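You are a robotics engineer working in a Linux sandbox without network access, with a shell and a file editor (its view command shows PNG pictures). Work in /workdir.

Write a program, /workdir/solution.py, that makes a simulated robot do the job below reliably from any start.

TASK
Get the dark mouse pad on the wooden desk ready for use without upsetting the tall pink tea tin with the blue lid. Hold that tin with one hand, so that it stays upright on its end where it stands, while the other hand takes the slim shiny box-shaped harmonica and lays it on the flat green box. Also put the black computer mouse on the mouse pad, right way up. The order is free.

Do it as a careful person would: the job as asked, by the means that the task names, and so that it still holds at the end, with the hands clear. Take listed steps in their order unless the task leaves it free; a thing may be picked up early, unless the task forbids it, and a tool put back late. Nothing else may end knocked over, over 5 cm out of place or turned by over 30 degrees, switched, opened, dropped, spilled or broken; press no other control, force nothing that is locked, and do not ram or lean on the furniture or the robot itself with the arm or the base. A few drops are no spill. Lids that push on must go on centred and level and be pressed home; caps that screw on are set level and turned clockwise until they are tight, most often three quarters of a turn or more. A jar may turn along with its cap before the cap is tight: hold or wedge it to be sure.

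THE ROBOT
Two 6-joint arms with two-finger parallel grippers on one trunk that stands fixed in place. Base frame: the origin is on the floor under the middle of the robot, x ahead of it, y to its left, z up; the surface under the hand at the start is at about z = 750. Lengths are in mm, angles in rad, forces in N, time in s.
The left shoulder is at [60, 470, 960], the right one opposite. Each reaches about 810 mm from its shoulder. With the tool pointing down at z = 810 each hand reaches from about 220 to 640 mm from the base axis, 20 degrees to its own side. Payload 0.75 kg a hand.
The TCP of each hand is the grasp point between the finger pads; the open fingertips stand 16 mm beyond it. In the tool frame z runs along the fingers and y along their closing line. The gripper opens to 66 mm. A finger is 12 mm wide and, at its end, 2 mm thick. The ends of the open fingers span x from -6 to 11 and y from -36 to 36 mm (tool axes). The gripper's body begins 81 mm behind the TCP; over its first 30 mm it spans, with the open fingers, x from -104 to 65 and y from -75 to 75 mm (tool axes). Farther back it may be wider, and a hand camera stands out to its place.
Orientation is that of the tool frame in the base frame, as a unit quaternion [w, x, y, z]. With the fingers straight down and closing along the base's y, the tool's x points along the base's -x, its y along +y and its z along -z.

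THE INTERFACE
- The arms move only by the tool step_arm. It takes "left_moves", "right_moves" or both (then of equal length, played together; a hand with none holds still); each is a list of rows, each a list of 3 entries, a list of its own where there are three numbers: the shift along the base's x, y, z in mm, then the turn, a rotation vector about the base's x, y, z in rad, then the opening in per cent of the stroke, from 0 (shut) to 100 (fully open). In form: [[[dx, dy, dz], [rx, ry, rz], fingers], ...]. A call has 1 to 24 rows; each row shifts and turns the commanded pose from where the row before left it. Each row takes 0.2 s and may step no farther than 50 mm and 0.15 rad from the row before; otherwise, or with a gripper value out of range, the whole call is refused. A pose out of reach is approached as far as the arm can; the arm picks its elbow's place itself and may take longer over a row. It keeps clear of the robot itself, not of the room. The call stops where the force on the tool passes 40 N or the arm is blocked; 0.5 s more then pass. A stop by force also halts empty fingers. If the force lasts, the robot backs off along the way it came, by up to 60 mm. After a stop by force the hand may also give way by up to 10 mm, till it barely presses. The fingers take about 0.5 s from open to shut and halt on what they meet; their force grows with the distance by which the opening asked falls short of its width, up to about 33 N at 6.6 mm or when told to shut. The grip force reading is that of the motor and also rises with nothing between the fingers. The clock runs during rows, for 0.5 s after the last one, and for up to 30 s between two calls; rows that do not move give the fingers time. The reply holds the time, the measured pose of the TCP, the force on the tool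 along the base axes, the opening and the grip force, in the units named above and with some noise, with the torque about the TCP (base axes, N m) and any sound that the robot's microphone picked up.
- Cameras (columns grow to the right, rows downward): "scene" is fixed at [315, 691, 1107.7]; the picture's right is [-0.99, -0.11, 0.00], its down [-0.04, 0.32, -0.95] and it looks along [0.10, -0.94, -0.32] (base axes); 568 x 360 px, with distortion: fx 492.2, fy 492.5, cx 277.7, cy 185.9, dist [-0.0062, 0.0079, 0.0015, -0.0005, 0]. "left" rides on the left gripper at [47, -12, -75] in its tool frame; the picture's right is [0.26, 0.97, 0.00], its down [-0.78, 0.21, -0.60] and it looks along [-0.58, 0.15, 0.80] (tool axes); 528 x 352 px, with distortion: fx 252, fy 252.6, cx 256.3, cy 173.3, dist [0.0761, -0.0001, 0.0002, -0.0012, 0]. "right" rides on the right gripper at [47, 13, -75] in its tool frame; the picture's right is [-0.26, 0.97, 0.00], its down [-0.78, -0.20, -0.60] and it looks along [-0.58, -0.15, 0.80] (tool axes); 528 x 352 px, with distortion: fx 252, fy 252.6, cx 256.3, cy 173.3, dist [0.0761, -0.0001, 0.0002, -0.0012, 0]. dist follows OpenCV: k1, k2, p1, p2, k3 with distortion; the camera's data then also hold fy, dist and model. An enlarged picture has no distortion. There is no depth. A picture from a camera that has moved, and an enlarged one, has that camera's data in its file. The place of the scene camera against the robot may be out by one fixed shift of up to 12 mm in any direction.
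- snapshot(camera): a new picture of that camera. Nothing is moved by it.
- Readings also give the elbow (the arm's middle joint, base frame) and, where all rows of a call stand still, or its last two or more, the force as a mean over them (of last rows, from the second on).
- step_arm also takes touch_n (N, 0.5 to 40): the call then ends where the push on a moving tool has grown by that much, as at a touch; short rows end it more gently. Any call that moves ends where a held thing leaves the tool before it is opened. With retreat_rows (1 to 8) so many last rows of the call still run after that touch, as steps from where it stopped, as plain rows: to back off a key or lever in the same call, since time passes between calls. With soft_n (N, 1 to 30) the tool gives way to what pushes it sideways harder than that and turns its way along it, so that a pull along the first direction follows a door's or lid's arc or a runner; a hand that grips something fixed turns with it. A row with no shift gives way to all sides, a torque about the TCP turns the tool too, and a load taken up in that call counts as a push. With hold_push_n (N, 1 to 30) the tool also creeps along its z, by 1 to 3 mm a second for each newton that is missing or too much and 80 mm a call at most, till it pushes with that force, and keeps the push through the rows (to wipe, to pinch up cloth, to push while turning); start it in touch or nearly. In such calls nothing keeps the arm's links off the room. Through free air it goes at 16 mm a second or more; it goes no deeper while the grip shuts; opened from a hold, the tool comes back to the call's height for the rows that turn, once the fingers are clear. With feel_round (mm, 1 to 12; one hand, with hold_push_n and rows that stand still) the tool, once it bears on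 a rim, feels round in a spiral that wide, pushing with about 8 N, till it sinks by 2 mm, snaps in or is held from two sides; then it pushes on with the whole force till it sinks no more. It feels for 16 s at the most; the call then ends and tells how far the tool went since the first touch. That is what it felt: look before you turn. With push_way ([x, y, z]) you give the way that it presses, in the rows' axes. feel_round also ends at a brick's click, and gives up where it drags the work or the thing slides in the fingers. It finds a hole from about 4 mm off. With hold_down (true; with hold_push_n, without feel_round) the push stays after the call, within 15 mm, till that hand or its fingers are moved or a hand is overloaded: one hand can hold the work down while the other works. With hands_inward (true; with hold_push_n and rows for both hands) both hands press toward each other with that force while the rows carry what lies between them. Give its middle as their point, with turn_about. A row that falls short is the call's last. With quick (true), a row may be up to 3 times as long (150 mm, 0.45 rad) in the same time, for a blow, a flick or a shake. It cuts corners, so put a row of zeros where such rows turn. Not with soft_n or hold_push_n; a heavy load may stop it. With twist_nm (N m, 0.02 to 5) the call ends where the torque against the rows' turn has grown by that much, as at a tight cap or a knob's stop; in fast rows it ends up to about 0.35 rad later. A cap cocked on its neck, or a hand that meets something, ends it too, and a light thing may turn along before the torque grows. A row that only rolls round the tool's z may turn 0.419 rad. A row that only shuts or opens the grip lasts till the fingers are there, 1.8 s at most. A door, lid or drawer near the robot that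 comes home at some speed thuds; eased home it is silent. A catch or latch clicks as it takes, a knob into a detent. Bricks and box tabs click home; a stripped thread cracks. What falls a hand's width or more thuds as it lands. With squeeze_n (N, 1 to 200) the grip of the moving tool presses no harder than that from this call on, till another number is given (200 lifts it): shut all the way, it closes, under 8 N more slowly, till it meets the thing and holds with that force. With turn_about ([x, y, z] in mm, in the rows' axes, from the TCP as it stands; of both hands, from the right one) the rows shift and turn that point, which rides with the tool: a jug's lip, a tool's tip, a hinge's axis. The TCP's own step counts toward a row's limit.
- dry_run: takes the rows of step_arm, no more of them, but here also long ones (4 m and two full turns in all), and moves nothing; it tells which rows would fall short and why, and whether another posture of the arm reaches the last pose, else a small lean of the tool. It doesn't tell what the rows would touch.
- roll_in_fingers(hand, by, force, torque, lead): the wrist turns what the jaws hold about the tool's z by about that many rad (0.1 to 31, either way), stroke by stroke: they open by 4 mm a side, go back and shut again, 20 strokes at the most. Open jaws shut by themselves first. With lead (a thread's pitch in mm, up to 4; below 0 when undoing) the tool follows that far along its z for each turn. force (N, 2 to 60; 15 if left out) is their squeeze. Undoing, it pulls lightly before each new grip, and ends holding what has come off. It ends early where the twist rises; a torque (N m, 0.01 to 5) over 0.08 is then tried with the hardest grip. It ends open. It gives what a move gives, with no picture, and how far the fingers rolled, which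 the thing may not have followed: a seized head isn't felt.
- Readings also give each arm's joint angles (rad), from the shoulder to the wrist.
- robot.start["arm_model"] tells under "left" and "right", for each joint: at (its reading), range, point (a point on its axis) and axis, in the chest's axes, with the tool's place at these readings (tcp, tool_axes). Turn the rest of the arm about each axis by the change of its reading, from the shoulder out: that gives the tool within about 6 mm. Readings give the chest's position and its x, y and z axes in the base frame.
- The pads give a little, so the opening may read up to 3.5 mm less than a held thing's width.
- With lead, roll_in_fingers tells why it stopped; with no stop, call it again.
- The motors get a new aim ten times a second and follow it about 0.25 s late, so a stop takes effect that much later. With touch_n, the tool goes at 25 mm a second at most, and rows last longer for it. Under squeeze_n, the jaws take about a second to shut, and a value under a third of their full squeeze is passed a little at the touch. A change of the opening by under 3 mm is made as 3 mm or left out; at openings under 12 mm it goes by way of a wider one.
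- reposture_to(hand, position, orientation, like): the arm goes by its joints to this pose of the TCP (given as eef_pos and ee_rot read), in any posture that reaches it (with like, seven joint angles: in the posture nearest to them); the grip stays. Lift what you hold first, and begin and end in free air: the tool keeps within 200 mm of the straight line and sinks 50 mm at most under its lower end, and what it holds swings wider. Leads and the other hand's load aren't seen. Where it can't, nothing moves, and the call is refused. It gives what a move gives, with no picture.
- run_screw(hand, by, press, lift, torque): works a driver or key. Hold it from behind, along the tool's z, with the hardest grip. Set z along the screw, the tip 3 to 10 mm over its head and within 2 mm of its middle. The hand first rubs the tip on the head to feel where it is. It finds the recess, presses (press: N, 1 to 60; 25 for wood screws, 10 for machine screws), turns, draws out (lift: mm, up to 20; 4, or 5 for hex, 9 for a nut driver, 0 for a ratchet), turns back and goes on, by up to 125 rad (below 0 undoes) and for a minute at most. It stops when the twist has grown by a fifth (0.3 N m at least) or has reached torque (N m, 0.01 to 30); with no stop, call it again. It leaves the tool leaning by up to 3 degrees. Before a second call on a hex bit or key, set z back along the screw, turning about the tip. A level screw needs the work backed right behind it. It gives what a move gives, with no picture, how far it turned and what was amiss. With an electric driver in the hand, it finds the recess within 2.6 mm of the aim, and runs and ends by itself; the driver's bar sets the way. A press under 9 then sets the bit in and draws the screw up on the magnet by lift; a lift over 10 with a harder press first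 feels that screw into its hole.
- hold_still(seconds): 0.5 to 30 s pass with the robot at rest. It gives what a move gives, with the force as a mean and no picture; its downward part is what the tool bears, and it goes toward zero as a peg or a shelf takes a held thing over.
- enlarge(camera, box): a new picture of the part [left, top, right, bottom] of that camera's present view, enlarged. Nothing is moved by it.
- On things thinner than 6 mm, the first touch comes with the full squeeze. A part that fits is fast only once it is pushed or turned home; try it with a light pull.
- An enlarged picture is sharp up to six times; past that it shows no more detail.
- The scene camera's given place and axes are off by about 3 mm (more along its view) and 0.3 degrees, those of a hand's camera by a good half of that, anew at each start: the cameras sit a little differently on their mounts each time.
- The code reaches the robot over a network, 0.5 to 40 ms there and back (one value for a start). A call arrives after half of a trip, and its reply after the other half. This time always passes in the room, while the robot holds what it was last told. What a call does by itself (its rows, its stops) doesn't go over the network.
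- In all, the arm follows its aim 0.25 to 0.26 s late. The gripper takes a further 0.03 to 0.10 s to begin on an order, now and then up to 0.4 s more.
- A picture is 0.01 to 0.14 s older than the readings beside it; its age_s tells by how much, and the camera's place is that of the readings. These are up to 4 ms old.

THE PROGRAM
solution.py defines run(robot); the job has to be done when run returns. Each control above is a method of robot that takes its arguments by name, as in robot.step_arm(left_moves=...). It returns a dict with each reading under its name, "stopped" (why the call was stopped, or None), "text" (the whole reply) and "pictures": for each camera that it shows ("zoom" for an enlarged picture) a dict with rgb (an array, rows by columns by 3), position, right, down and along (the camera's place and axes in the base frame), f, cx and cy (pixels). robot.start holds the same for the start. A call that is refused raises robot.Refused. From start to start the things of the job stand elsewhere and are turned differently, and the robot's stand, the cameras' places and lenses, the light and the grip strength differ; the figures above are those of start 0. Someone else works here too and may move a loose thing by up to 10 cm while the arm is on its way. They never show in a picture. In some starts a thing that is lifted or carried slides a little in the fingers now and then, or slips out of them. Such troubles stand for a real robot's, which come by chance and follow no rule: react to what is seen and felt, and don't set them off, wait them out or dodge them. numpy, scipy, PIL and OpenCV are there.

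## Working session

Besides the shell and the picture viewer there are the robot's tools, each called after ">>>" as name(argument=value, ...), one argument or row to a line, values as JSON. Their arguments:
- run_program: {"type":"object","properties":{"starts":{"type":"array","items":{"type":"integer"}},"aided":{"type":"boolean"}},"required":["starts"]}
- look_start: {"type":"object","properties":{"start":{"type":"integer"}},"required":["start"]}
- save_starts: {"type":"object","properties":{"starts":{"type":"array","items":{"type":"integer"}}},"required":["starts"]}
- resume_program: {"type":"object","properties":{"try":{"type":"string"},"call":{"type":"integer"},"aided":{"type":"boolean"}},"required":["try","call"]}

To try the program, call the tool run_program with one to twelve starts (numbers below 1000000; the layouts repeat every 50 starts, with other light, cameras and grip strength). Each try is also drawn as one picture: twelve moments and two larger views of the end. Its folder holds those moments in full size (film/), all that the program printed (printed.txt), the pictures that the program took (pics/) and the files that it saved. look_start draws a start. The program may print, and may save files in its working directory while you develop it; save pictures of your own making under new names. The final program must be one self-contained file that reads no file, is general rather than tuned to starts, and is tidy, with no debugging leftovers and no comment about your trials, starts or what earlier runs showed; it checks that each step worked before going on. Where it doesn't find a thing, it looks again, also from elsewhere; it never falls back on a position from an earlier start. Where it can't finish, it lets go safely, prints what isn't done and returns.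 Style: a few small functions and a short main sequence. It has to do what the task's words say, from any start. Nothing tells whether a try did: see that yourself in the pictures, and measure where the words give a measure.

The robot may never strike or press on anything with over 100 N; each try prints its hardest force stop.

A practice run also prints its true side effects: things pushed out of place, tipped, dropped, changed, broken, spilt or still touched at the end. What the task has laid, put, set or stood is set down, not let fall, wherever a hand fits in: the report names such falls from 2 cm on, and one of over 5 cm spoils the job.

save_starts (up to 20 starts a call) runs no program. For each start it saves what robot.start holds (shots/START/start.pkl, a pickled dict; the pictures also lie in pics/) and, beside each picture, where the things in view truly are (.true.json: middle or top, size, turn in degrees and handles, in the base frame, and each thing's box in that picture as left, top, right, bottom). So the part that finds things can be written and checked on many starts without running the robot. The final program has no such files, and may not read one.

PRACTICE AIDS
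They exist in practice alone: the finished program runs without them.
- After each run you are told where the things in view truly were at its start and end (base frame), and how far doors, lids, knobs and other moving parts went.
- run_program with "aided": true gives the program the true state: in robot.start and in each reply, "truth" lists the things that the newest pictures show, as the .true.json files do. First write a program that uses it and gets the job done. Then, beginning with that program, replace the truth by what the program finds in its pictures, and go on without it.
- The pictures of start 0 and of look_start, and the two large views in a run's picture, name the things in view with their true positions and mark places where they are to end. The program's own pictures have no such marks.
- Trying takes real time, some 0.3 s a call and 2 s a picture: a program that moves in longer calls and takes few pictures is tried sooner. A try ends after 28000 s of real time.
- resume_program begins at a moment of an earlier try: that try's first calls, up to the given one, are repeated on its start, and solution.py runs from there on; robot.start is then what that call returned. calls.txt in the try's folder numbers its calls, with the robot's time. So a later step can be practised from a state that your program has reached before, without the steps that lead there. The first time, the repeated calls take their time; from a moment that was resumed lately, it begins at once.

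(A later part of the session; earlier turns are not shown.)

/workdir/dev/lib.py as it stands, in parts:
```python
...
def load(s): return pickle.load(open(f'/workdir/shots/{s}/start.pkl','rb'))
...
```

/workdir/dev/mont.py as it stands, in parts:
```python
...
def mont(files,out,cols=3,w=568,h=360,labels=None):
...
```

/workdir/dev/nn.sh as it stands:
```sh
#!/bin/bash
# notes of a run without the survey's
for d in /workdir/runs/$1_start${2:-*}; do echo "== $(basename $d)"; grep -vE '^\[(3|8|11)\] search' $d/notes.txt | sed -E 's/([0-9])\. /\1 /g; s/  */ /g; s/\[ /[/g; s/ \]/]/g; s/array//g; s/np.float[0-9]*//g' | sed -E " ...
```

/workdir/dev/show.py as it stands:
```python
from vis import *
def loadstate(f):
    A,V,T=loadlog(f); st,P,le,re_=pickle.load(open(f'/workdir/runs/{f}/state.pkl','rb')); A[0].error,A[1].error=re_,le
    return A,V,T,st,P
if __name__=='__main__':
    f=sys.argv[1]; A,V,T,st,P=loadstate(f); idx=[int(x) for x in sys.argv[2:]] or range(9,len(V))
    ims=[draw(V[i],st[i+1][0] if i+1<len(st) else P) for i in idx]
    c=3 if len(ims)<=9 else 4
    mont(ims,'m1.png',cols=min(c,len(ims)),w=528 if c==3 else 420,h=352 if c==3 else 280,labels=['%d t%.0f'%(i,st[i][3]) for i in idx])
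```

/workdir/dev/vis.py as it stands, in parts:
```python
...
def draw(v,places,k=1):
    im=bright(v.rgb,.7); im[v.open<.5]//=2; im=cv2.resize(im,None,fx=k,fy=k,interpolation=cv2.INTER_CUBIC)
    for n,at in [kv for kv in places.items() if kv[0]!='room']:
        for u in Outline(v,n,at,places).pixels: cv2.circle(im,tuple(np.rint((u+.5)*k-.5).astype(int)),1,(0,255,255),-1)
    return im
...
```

>>> run_program(
  starts=[29,27],
  aided=true,
)

```text
start 29: the program ran to its end; ended at 522 s after 169 calls; force stops 0; side effects: harmonica was let fall 3 cm into its place; picture: runs/030_start29/film.png
truly, at the start (base frame, mm): tea tin middle [404.0, 51.0, 809.0], turned 99.0 degrees; harmonica middle [547.0, 60.0, 763.0], turned 124.0 degrees; green string box middle [359.0, -161.0, 755.0], turned 114.0 degrees; wireless mouse middle [534.0, -177.0, 769.0], turned -89.0 degrees; mouse pad top [505.0, 91.0, 753.0], turned -90.0 degrees; lid middle [404.0, 51.0, 860.0], turned 99.0 degrees; foam windscreen middle [294.0, 292.0, 981.0], turned 136.0 degrees; microphone middle [287.0, 287.0, 949.0], turned to -0.0 degrees (shut -25.0, open 25.0); microphone plug middle [269.0, 273.0, 866.0], turned -90.0 degrees; computer glass door middle [492.0, -257.0, 958.0], turned to 0.0 degrees (shut 0.0, open 42.0); microphone cable middle [295.0, 296.0, 868.0]; boom head middle [339.0, 347.0, 903.0], turned to -0.0 degrees (shut -45.0, open 12.0); toy robot middle [363.0, -281.0, 820.0], turned -140.0 degrees; mouse pad middle [505.0, 91.0, 751.0], turned -89.0 degrees; forward arrow key middle [484.0, 267.0, 778.0], slid to -0.0 (shut 0.0, open 4.0); green string box flap middle [360.0, -161.0, 761.0], turned to -0.0 degrees (shut 0.0, open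 150.0)
truly, at the end (base frame, mm): tea tin middle [408.0, 55.0, 809.0], turned 99.0 degrees; harmonica middle [491.0, -32.0, 763.0], turned 174.0 degrees; green string box middle [359.0, -161.0, 755.0], turned 114.0 degrees; wireless mouse middle [574.0, -22.0, 786.0], turned -83.0 degrees; mouse pad top [507.0, 92.0, 753.0], turned -90.0 degrees; foam windscreen middle [294.0, 292.0, 981.0], turned 136.0 degrees; boom head middle [339.0, 347.0, 903.0], turned to -0.0 degrees (shut -45.0, open 12.0); microphone middle [287.0, 287.0, 949.0], turned to -0.0 degrees (shut -25.0, open 25.0); boom upper arm middle [468.0, 480.0, 965.0], turned to 0.0 degrees (shut -12.0, open 45.0); furry clip microphone middle [517.0, 530.0, 1009.0], turned -90.0 degrees; boom upper link middle [483.0, 496.0, 945.0], turned to 0.0 degrees (shut -12.0, open 45.0); microphone cable middle [295.0, 296.0, 868.0]; upper case fan middle [405.0, -460.0, 986.0], turned to 0.0 degrees (shut 0.0, open 360.0); microphone plug middle [269.0, 273.0, 866.0], turned -90.0 degrees; toy robot middle [363.0, -281.0, 820.0], turned -140.0 degrees; computer glass door middle [492.0, -257.0, 958.0], turned to 0.0 degrees (shut 0.0, open 42.0)
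truly, parts that move: microphone turns from -25 (shut) to 25 (open) degrees: -0 at the start, -0 to -0 on the way, -0 at the end; computer glass door turns from 0 (shut) to 42 (open) degrees: 0 at the start, 0 to 0 on the way, 0 at the end; boom head turns from -45 (shut) to 12 (open) degrees: -0 at the start, -0 to -0 on the way, -0 at the end; forward arrow key slides from 0 (shut) to 4 (open) mm: -0 at the start, -0 to -0 on the way, -0 at the end; green string box flap turns from 0 (shut) to 150 (open) degrees: -0 at the start, -0 to -0 on the way, -0 at the end; end key slides from 0 (shut) to 4 (open) mm: -0 at the start, -0 to -0 on the way, -0 at the end; down arrow key slides from 0 (shut) to 4 (open) mm: -0 at the start, -0 to -0 on the way, -0 at the end; page down key slides from 0 (shut) to 4 (open) mm: -0 at the start, -0 to -0 on the way, -0 at the end
Not done: move harmonica, because the harmonica lies where the hand cannot take it

start 27: the program ran to its end; ended at 679 s after 231 calls; force stops 0; side effects: none; picture: runs/030_start27/film.png
truly, at the start (base frame, mm): tea tin middle [424.0, 47.0, 809.0], turned -27.0 degrees; harmonica middle [560.0, 56.0, 763.0], turned -4.0 degrees; green string box middle [338.0, -143.0, 755.0], turned -83.0 degrees; wireless mouse middle [517.0, -125.0, 769.0], turned -77.0 degrees; mouse pad top [505.0, 91.0, 753.0], turned -90.0 degrees; lid middle [424.0, 47.0, 860.0], turned -27.0 degrees; microphone middle [287.0, 287.0, 949.0], turned to -0.0 degrees (shut -25.0, open 25.0); foam windscreen middle [294.0, 292.0, 981.0], turned 136.0 degrees; computer glass door middle [492.0, -257.0, 958.0], turned to 0.0 degrees (shut 0.0, open 42.0); microphone plug middle [269.0, 273.0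, 866.0], turned -90.0 degrees; microphone cable middle [295.0, 296.0, 868.0]; mouse pad middle [505.0, 91.0, 751.0], turned -89.0 degrees; forward arrow key middle [484.0, 268.0, 778.0], slid to -0.0 (shut 0.0, open 4.0); toy robot middle [363.0, -281.0, 820.0], turned -140.0 degrees; end key middle [503.0, 267.0, 780.0], slid to -0.0 (shut 0.0, open 4.0); page down key middle [522.0, 266.0, 782.0], slid to -0.0 (shut 0.0, open 4.0)
truly, at the end (base frame, mm): tea tin middle [430.0, 54.0, 809.0], turned -26.0 degrees; harmonica middle [330.0, -152.0, 772.0], turned -130.0 degrees; green string box middle [337.0, -143.0, 755.0], turned -83.0 degrees; wireless mouse middle [573.0, -27.0, 772.0], turned -89.0 degrees; mouse pad top [507.0, 95.0, 753.0], turned -90.0 degrees; foam windscreen middle [294.0, 292.0, 981.0], turned 136.0 degrees; microphone middle [287.0, 287.0, 949.0], turned to -0.0 degrees (shut -25.0, open 25.0); boom head middle [339.0, 347.0, 903.0], turned to -0.0 degrees (shut -45.0, open 12.0); boom upper arm middle [468.0, 480.0, 965.0], turned to 0.0 degrees (shut -12.0, open 45.0); furry clip microphone middle [517.0, 530.0, 1009.0], turned -90.0 degrees; boom upper link middle [483.0, 496.0, 945.0], turned to 0.0 degrees (shut -12.0, open 45.0); microphone cable middle [295.0, 296.0, 868.0]; toy robot middle [363.0, -281.0, 820.0], turned -140.0 degrees; microphone plug middle [269.0, 273.0, 866.0], turned -90.0 degrees; lower case fan middle [405.0, -460.0, 864.0], turned to 0.0 degrees (shut 0.0, open 360.0); computer glass door middle [492.0, -257.0, 958.0], turned to 0.0 degrees (shut 0.0, open 42.0)
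truly, parts that move: microphone turns from -25 (shut) to 25 (open) degrees: -0 at the start, -0 to -0 on the way, -0 at the end; computer glass door turns from 0 (shut) to 42 (open) degrees: 0 at the start, 0 to 0 on the way, 0 at the end; forward arrow key slides from 0 (shut) to 4 (open) mm: -0 at the start, -0 to -0 on the way, -0 at the end; end key slides from 0 (shut) to 4 (open) mm: -0 at the start, -0 to -0 on the way, -0 at the end; page down key slides from 0 (shut) to 4 (open) mm: -0 at the start, -0 to -0 on the way, -0 at the end; down arrow key slides from 0 (shut) to 4 (open) mm: -0 at the start, -0 to -0 on the way, -0 at the end; up arrow key slides from 0 (shut) to 4 (open) mm: -0 at the start, -0 to -0 on the way, -0 at the end; boom head turns from -45 (shut) to 12 (open) degrees: -0 at the start, -0 to -0 on the way, -0 at the end
```

```bash
cd /workdir; dev/nn.sh 030 | grep -v '\] pad'
```

```text
== 030_start27
[11] awkward 25.39
[11] shove (0, 22, ([-0.82, 0.64, 1.31, 12.53])) 9.59
[11] tin grip [0.13 0.71 -0.26 0] 4.03
[12] close tin [-0.53 1.53 0 0.02] [-0.6 1.13] 0.93 0.82
[12] pressed 4.95 [0.66 1.26 0.25] [-5.3 -13.2 8.8] 55.0
[12] held [1.32 1.52 0.14] [-3.8 -9.2 9.2] 53.4 6.4
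[12] awkward 22.63
[12] shove (0, 22, ([-0.78, 0.66, 1.27, 10.44])) 10.40
[13] close harmonica [1.95 5.12 0 -0.01] [2.04 5.06] 0.66 1.00
[14] close harmonica [0.22 2.69 0 -0.13] [0.25 2.66] 0.78 1.00
[14] awkward 11.47
[14] tin after [402.7 33.66 863.24] [0.6 -0.2 9.1] 53.0 4.7
[14] tin grip [3.86 0.82 0.28 -0.46] 5.58
[15] close tin [-0.85 7.66 0 -0] [0.65 6.36] 0.92 0.82
[15] pressed 6.56 [0.15 -0.55 -2.44] [-4.8 10 9] 55.0
[15] held [0.73 -1.69 -0.77] [-5.8 4.2 10.2] 48.4 6.4
[15] grasp harmonica 0.00 [-0.61 0.82 -0.15 0.62 -30.25] 10.56
[15] shove None 6.03
[16] close harmonica [0.6 -3.26 0 -0.03] [0.55 -2.97] 0.74 1.00
[16] down [-1.74 0.76 1.9] [-5.8 -7.6 11]
[16] sunk [-0.05 -1.75 2.81] [-6.8 -9.5 12.3] 48.8
[16] sunk [0.8 -1.57 0.94] [4.9 7.5 6.5] 47.6
[16] closed 31.2 29.9 2.37
[16] carry [-0.18 -0.18 -2.63 56.35 -128.16 39.62 0.08 0.03] 8.84
[16] set [0.4 -1.11 2.96 6.27 -0] [-1.2 -3.5 14.8] 26.9
[17] close box [-0.24 -0.31 0 0.01] [-0.24 -0.31] 0.86 0.91
[18] close harmonica [-7.28 -6.42 0 -0.11] [-7.28 -6.42] 0.59 1.00
[18] tin after [395.96 60.37 858.78] [-0.8 1.2 10.3] 48.4 5.3
[19] close tin [0.07 -2.54 0 0.01] [0.29 -2.18] 0.88 0.74
[19] grasp mouse 0.66 [-0.53 -0.66 -0.01 -0.01 -12.99] 1.23
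[20] close mouse [2.75 1.89 0 0.01] [0.54 1.68] 0.58 1.00
[20] down [-2.98 -1.27 -3.29] [-6.7 -8.1 11.6]
[20] closed 61.6 30.8 -2.67
[20] carry [1 -1 -0.23 -4.68 -42.88 35.75 -0.42 -0.29] 18.52
[20] STOP right 441.70 row 19 the held thing left the tool
[20] set [0 0 38.41 0 0] [0.6 0.4 0.7] 0.0
[21] close pad [0.11 2.22 0 -0] [0.02 2] 0.83 0.48
[22] close mouse [-2.49 5.98 0 -0.06] [-1.73 5.3] 0.79 1.00
[22] grasp mouse 0.63 [-0.49 -0.63 0 0.01 -12.99] 1.10
[23] close mouse [0.13 2.16 0 0.01] [-0.07 2.14] 0.64 1.00
[23] down [-1.2 -1.9 -2.75] [-7.7 -7.4 11.1]
[23] closed 61.2 30.9 -2.49
[23] carry [1 -1 -0.18 20.97 21.55 17.66 -0.24 0.28] 12.33
[23] STOP right 491.40 row 16 the held thing left the tool
[23] set [0 0 38.29 0 0] [1.3 1 -0.5] 0.0
[24] close pad [2.64 0.82 0 -0] [2.58 0.63] 0.83 0.52
[25] close mouse [-2.02 -0.43 0 -0.07] [-1.82 -0.58] 0.80 1.00
[25] grasp mouse 0.61 [-0.36 -0.61 0 -0 -12] 1.03
[26] close mouse [2.37 1.82 0 0.02] [0.63 1.82] 0.58 1.00
[26] down [-1.8 -1.55 -2.71] [-5.7 -7.5 12.4]
[26] closed 61.2 30.8 -2.55
[26] carry [1 -1 -0.11 3.94 -8.44 11.61 0.03 -0] 9.22
[26] STOP right 539.20 row 15 the held thing left the tool
[26] set [0 0 38.09 0 0] [-0.2 0.5 -0.9] 0.0
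[27] close pad [-1.84 0.34 0 0] [-1.82 0.39] 0.70 0.47
[28] close mouse [-1.06 9.44 0 -0.02] [-0.07 8.44] 0.63 1.00
[28] grasp mouse 0.66 [-0.53 -0.66 -0 0.01 -12.94] 1.22
[29] close mouse [-1.06 1.4 0 0.01] [-0.3 1.41] 0.61 1.00
[29] down [-1.85 -1.21 -0.2] [-6.2 -7.1 10.6]
[29] closed 60.1 31.1 -0.77
[29] carry [1 -1 -0.09 19.43 -74.6 2.65 -0.15 -0.19] 13.43
[29] STOP right 590.40 row 15 the held thing left the tool
[29] set [0 0 35.67 0 0] [0.4 -0.1 0.3] 0.0
[30] close pad [0.01 0.4 0 -0] [-0 0.36] 0.84 0.37
[31] close mouse [-2.1 -0.6 0 -0.04] [-1.93 -0.72] 0.63 1.00
[31] grasp mouse 0.62 [-0.83 -0.61 -0 -0 -12.59] 1.05
[32] close mouse [0.26 0.92 0 0.02] [0.09 0.92] 0.63 1.00
[32] down [-0.11 -0.29 -0.18] [-0.4 -1.5 10.9]
[32] closed 60.5 30.7 -0.43
[32] carry [1 -1 -0.07 12.01 -4 0.06 -0.08 0.12] 8.22
[32] set [-0.8 0.46 -0.21 -0 -0] [-2.7 -2.2 7.7] 60.1
[33] close pad [-0.49 1.44 0 0] [-0.56 1.29] 0.86 0.53
[34] close mouse [1.88 -6.48 0 0.07] [1.25 -6.35] 0.60 1.00
[35] close box [0.87 -0.67 0 0] [0.86 -0.63] 0.88 0.91
[36] close harmonica [1.24 -1.23 0 0.08] [1.23 -1.17] 0.57 1.00
== 030_start29
[11] awkward 15.33
[11] shove (38, 70, ([-1.4 , 0.55, 3.96, 11.23])) 4.28
[11] tin grip [1.97 0.5 -0.8 0.8] 58.61
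[12] close tin [0.82 -1.94 0 -0.02] [0.88 -1.63] 0.86 0.93
[12] pressed 5.68 [2.46 -0.18 -0.19] [-5.2 -9.7 11] 54.3
[12] held [3.81 0.6 1.52] [-3 -8 10.3] 47.1 8.1
[12] awkward 14.50
[12] shove (38, 54, ([-1.41, 0.57, -1.97, 11.73])) 4.31
[13] close harmonica [5.28 5.66 0 -0] [5.04 2.27] 0.73 0.90
[14] close harmonica [-14.43 -7.46 0 -0.1] [-14.48 -7.1] 0.78 1.00
[16] search harmonica [521.13 33.56 753 2.83] 0.77 [0.0, 0.77, 0.58]
[16] awkward 3.69
[16] tin after [396.52 32.16 865.58] [0.7 -1.1 9.5] 46.7 7.4
[16] tin grip [0.54 0.85 -0.25 0.43] 7.52
[17] close tin [-4.22 7.28 0 0.1] [-4.08 7.35] 0.79 0.97
[17] pressed 7.29 [1.34 1.22 -3.38] [-4.7 10.2 10] 55.1
[17] held [2.09 -1.02 -0.32] [-2.8 5 11.2] 47.1 7.9
[17] grasp harmonica 0.00 [-0.11 0.51 -0.3 0.54 -18.44] 3.20
[18] close harmonica [2.69 -4.78 0 -0.04] [2.27 -4.16] 0.63 1.00
[18] down [-0.97 1.11 -4.16] [-16.8 -17.4 7.8]
[18] sunk [-1.22 0.18 -5.23] [-0.4 1.4 8] 45.1
[18] sunk [-0.51 -0.5 -5.26] [13.9 17.8 9.2] 41.9
[18] closed 31.9 32.7 -4.50
[18] carry [-0.5 -0.43 -0.58 -17.24 -32.05 0.88 -0.09 -0.09] 1.42
[18] STOP right 333.50 row 4 the held thing left the tool
[18] set [0 0 41.49 0 0] [-3 -3.3 -0.7] 0.0
[19] close box [-0.39 -0.13 0 0] [-0.39 -0.13] 0.87 0.89
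[20] close harmonica [16.65 6.73 0 -0.05] [16.61 6.64] 0.71 1.00
[22] search harmonica [508.99 242.25 753 -0.01] 0.85 [0.0, 0.77, 0.63, 0.57, 0.85]
[22] grasp harmonica 0.00 [0.58 -1.1 0.45 0.7 -40] 8131.83
[22] shove None 43.62
[22] tin after [376.06 57.03 857.17] [-0.9 4 16.2] 46.5 6.0
[22] grasp mouse 0.57 [0.09 -0.6 -0.15 -0.02 -12.77] 9.24
[22] shove (-42, 38, ([-0.8 , 0.6 , 1.85, 16.12])) 2.63
[23] close mouse [-2.25 2.55 0 0.09] [-2.11 2.63] 0.66 0.69
[24] close mouse [8 -2.58 0 0.05] [7.45 -2.52] 0.73 1.00
[24] grasp mouse 0.51 [0.63 -0.59 -0 -0.01 -12.63] 0.98
[25] close mouse [1.39 -0.99 0 0] [1.38 -0.99] 0.74 1.00
[25] down [-1.3 -3.46 -3.12] [-8.3 -6.7 10.2]
[25] closed 61.8 33.0 -3.12
[25] carry [0.89 -0.99 0.35 -28.27 -26.73 5.35 -0.29 0.26] 6.87
[25] set [5.12 6.52 17.83 0.01 0.01] [-14.6 -15.7 15.9] 61.6
[26] close pad [1.42 0.13 0 -0] [1.39 0.07] 0.86 0.28
[27] close mouse [1.61 -0.33 0 -0.12] [1.57 -0.37] 0.48 1.00
```

View /workdir/runs/030_start29/film.png

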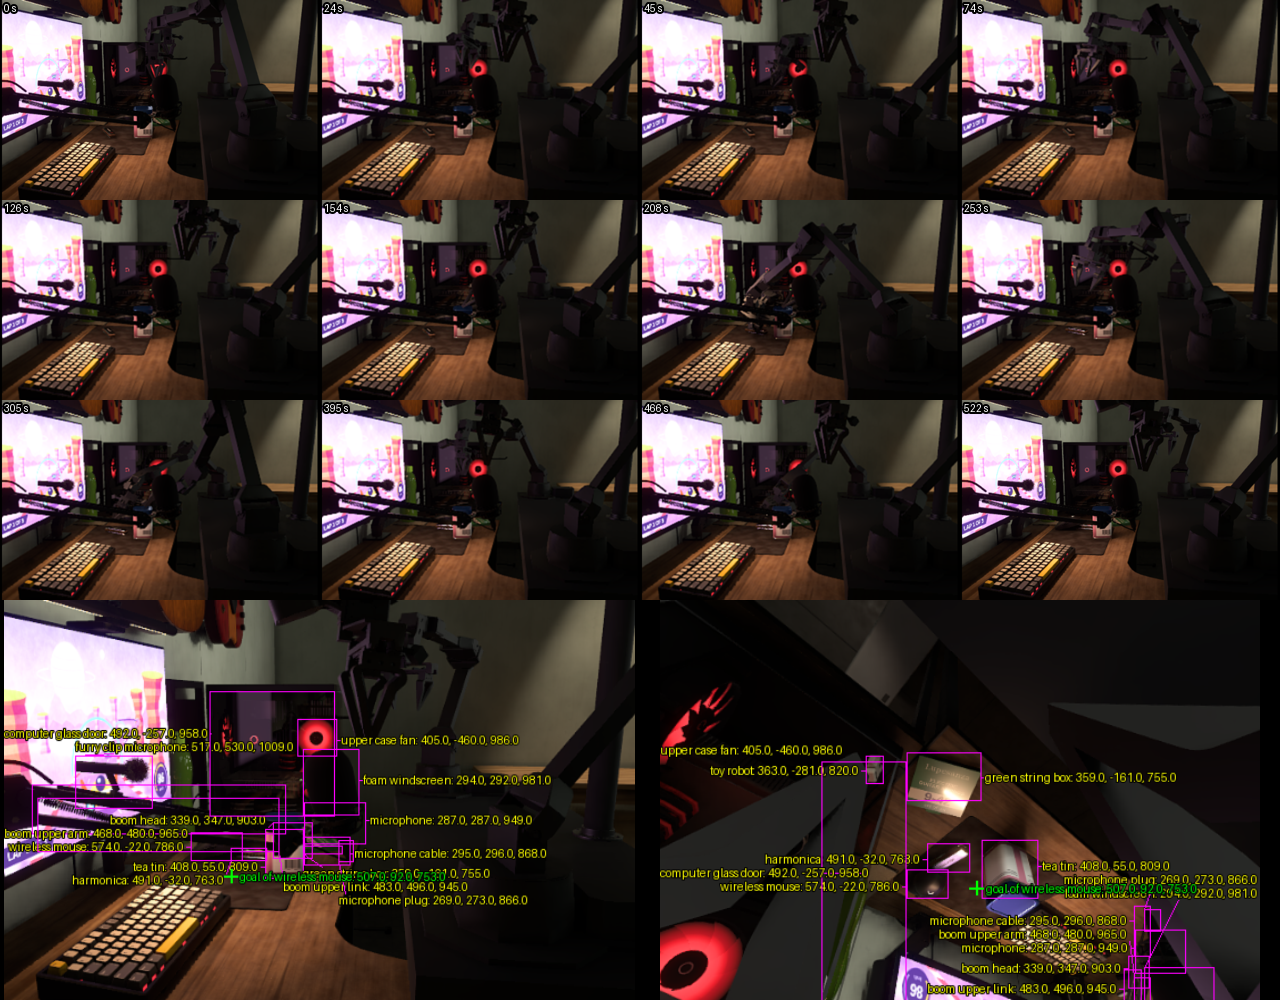

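```bash
cd /workdir; cat dev/ld.py; cat dev/multi.py; python dev/ld.py 030_start27 w | cut -c1-220 | head -80
```

```text
"""held thing in the tool frame, truth against model"""
import pickle,sys,numpy as np,glob
np.set_printoptions(precision=2,suppress=True,linewidth=200)
for f in sorted(glob.glob(f'../runs/{sys.argv[1]}*/steps.pkl')):
  S=pickle.load(open(f,'rb')); print('==',f.split('/')[2])
  for s in S:
    if s['side']!='right' or s['opening']>0 or s['r']['right_grip_width']<15: continue
    R,p=s['pose']; k='harmonica' if s['r']['right_grip_width']<45 else 'wireless mouse'; T=s['truth'].get(k)
    if T and (len(sys.argv)<3 or k[0]==sys.argv[2]): print('%.0f'%s['t'],k[:3],'cmd',s['shift'].round(),'tcp',p.round(),'thing',np.round(T[0]),'tilt',T[2],'in tool',((T[0]-p)@R).round(),'zaxis',R[:,2])
"""multi.py run:view ... draws views with the places known just after them"""
from show import *
ims=[];lab=[];C={}
for a in sys.argv[1:]:
    f,i=a.split(':'); i=int(i); f=f.replace('_','_start')
    if f not in C: C[f]=loadstate(f)
    A,V,T,st,P=C[f]; ims.append(draw(V[i],st[i+1][0] if i+1<len(st) else P)); lab.append(a)
c=3 if len(ims)>4 else 2
mont(ims,'m1.png',cols=min(c,len(ims)),w=480,h=320,labels=lab)
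```

```bash
cd /workdir; python dev/multi.py 030_29:19 030_29:20 030_29:21 030_27:19 030_27:21 030_27:24
```

```text
(no output)
```

```bash
cd /workdir/dev; python ld.py 030_start27 w | cut -c1-220 | head -80; ls -la m1.png ../m1.png
```

```text
== 030_start27
433 wir cmd [0. 0. 0.] tcp [ 495. -128.  770.] thing [ 516. -124.  769.] tilt 0 in tool [-17.   0.  13.] zaxis [ 0.59  0.11 -0.8 ]
483 wir cmd [0. 0. 0.] tcp [ 499. -119.  770.] thing [ 517. -116.  769.] tilt 0 in tool [-15.   0.  11.] zaxis [ 0.58  0.09 -0.81]
532 wir cmd [0. 0. 0.] tcp [ 500. -116.  769.] thing [ 519. -113.  769.] tilt 0 in tool [-16.   1.  11.] zaxis [ 0.57  0.05 -0.82]
583 wir cmd [0. 0. 0.] tcp [ 501. -105.  771.] thing [ 520. -102.  769.] tilt 0 in tool [-14.   1.  14.] zaxis [ 0.61  0.05 -0.79]
628 wir cmd [0. 0. 0.] tcp [ 501. -100.  772.] thing [520. -99. 769.] tilt 1 in tool [-14.   0.  13.] zaxis [ 0.58  0.04 -0.82]
635 wir cmd [ 8.  7. 67.] tcp [ 500. -101.  801.] thing [519. -99. 797.] tilt 1 in tool [-14.   0.  14.] zaxis [ 0.56  0.04 -0.82]
638 wir cmd [ 36.  25. -21.] tcp [538. -73. 800.] thing [556. -72. 797.] tilt 7 in tool [-13.   1.  13.] zaxis [ 0.59  0.07 -0.81]
643 wir cmd [20. 41.  4.] tcp [557. -32. 799.] thing [576. -29. 797.] tilt 1 in tool [-15.   3.  12.] zaxis [ 0.57 -0.   -0.82]
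645 wir cmd [-1.  6. -7.] tcp [558. -26. 792.] thing [576. -24. 791.] tilt 2 in tool [-14.   2.  12.] zaxis [ 0.59  0.02 -0.81]
648 wir cmd [ -5.  -6. -26.] tcp [554. -29. 774.] thing [572. -27. 772.] tilt 1 in tool [-14.   2.  12.] zaxis [ 0.58 -0.   -0.82]
649 wir cmd [2. 2. 8.] tcp [554. -29. 775.] thing [572. -27. 773.] tilt 1 in tool [-13.   2.  12.] zaxis [ 0.58 -0.   -0.82]
-rw-r--r-- 1 agent agent 1230641 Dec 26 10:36 ../m1.png
-rw-r--r-- 1 agent agent    9554 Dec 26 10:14 m1.png
```

View /workdir/m1.png

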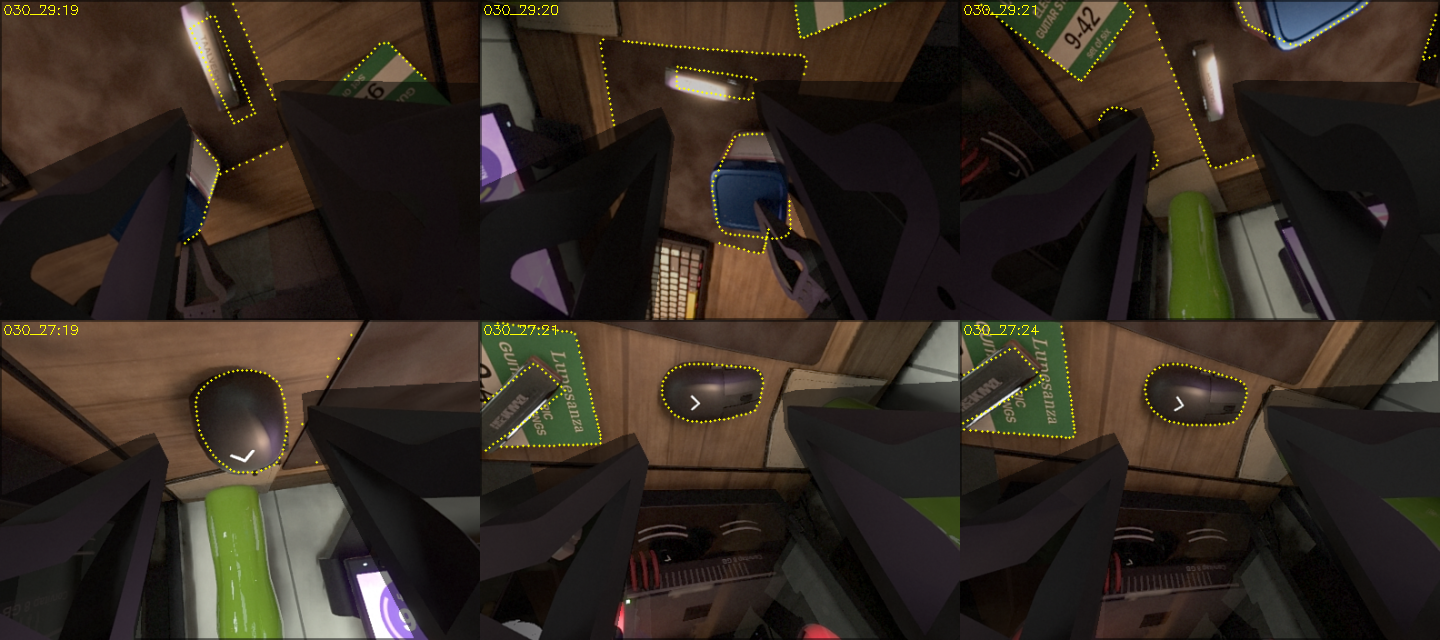

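```bash
cd /workdir/dev; cat > sl.py <<'E'
import pickle,sys,numpy as np,glob
np.set_printoptions(precision=1,suppress=True,linewidth=200)
for f in sorted(glob.glob('../runs/0[23]*/steps.pkl')):
  if int(f.split('/')[2][:3])<int(sys.argv[1]): continue
  S=pickle.load(open(f,'rb')) or []; out=[]
  for i,s in enumerate(S):
    if s['side']=='right' and s['opening']==0 and s['o'].get('squeeze_n')==30 and s['r']['right_grip_width']>19:
        w=s['r']['right_grip_width']; k='harmonica' if w<45 else 'wireless mouse'; T=s['truth'].get(k); R,p=s['pose']
        txt='%s w%.1f pitch %.2f'%(k[0],w,np.arccos(-R[2,2]))
        ws=[]
        for j,t in enumerate(S[i+1:i+12]):
            if t['side']!='right': continue
            if t['opening']>0: break
            ws.append('%.1f'%t['r']['right_grip_width'])
            if t['r']['stopped'] and 'left the' in t['r']['stopped']:
                txt+=' SLIP step %d %s/%d dz %.0f'%(j,t['r']['stopped'].split('row ')[1].split()[0],t['n'],t['pose'][1][2]-p[2]); break
        if k[0]=='w' or 'SLIP' in txt: out.append(txt+' ['+' '.join(ws[:3])+']')
  print(f.split('/')[2],' | '.join(out))
E
python sl.py 24
```

```text
024_start0 h w32.8 pitch 0.94 SLIP step 1 20/45 dz 19 [28.5 0.0] | w w60.5 pitch 0.18 SLIP step 1 8/60 dz 40 [60.5 0.0] | w w61.5 pitch 0.13 SLIP step 2 17/24 dz 38 [61.5 61.5 0.0]
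024_start11 w w61.8 pitch 0.80 [61.8 61.8 61.8]
024_start20 
024_start27 w w61.2 pitch 0.66 [59.3 59.3 59.3]
024_start29 w w61.6 pitch 0.64 [61.6 61.6 61.6]
024_start34 w w61.6 pitch 0.73 [61.6 61.6 61.6]
025_start17 h w34.5 pitch 0.52 SLIP step 1 14/32 dz 40 [29.9 0.0] | w w59.8 pitch 0.77 SLIP step 2 7/18 dz 38 [59.8 59.8 0.0] | w w56.1 pitch 0.34 [55.9 55.9 55.9]
025_start20 
025_start23 w w61.2 pitch 0.77 [61.2 61.2 61.2]
025_start28 w w61.6 pitch 0.47 [61.6 61.6 61.6]
025_start29 w w59.4 pitch 0.91 [59.3 59.3 59.3]
025_start30 
026_start20 w w61.2 pitch 0.48 [61.2 61.2 61.2]
026_start30 w w59.6 pitch 0.97 [58.8 58.8 58.8]
026_start35 
026_start36 w w60.8 pitch 0.68 [59.4 59.4 59.4]
026_start38 h w27.3 pitch 0.48 SLIP step 1 8/30 dz 38 [27.3 0.0] | w w61.2 pitch 0.52 [60.9 59.7 58.6]
026_start39 w w60.9 pitch 0.67 [60.9 60.9 60.9]
027_start10 w w61.2 pitch 0.61 [60.6 60.6 58.3]
027_start14 w w61.5 pitch 0.43 [61.5 61.5 61.5]
027_start15 w w61.2 pitch 0.63 [60.5 60.5 60.5]
027_start16 w w61.2 pitch 0.67 SLIP step 1 10/18 dz 35 [61.2 0.0] | w w60.8 pitch 0.62 [60.4 60.4 60.4]
027_start19 w w61.8 pitch 0.42 [61.8 61.8 61.8]
027_start35 w w60.4 pitch 0.53 [59.3 59.3 59.3]
028_start21 w w60.9 pitch 0.61 [59.8 59.8 59.8]
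028_start22 w w60.3 pitch 0.31 [59.2 59.2 59.2]
028_start26 w w61.5 pitch 0.36 [61.5 61.5 61.5]
028_start31 w w61.4 pitch 0.39 SLIP step 0 10/10 dz 38 [0.0] | w w61.7 pitch 0.47 [61.7 61.7 61.4]
028_start32 w w60.8 pitch 0.62 [60.7 60.7 60.7]
028_start33 w w61.4 pitch 0.90 [61.4 61.4 61.4]
028_start37 w w61.4 pitch 0.56 [60.5 60.5 60.2]
029_start27 w w61.6 pitch 0.66 [54.6 54.6 54.2]
029_start29 w w61.8 pitch 0.60 [61.8 61.8 61.4]
030_start27 w w61.6 pitch 0.64 SLIP step 0 19/21 dz 38 [0.0] | w w61.2 pitch 0.62 SLIP step 0 16/16 dz 38 [0.0] | w w61.2 pitch 0.60 SLIP step 0 15/15 dz 38 [0.0] | w w60.1 pitch 0.66 SLIP step 0 15/15 dz 36 [0.0] | w w60.5 pitch 0.62 [60.1 60.1 60.1]
030_start29 h w31.9 pitch 0.59 SLIP step 1 4/47 dz 41 [28.2 0.0] | w w61.8 pitch 0.59 [61.8 61.8 61.8]
```

```bash
cd /workdir/dev; cat show.py; python - <<'E'
from show import *
A,V,T,st,P=loadstate('030_start29')
print(st[22][0])
ims=[draw(V[i],st[22][0]) for i in (20,21)]
mont(ims,'/workdir/m1.png',cols=2,w=792,h=528)
E
```

```text
from vis import *
def loadstate(f):
    A,V,T=loadlog(f); st,P,le,re_=pickle.load(open(f'/workdir/runs/{f}/state.pkl','rb')); A[0].error,A[1].error=re_,le
    return A,V,T,st,P
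if __name__=='__main__':
    f=sys.argv[1]; A,V,T,st,P=loadstate(f); idx=[int(x) for x in sys.argv[2:]] or range(9,len(V))
    ims=[draw(V[i],st[i+1][0] if i+1<len(st) else P) for i in idx]
    c=3 if len(ims)<=9 else 4
    mont(ims,'m1.png',cols=min(c,len(ims)),w=528 if c==3 else 420,h=352 if c==3 else 280,labels=['%d t%.0f'%(i,st[i][3]) for i in idx])
{'pad': array([505.41,  88.78, 750.  ,   0.02]), 'room': array([505.41,  88.78, 750.  ,   0.02]), 'tin': array([404.89,  59.85, 753.  ,   0.23]), 'box': array([ 360.64, -163.56,  750.  ,    0.43]), 'mouse': array([ 536.26, -179.76,  750.  ,    0.02]), 'harmonica': array([508.99, 242.25, 753.  ,  -0.01])}
```

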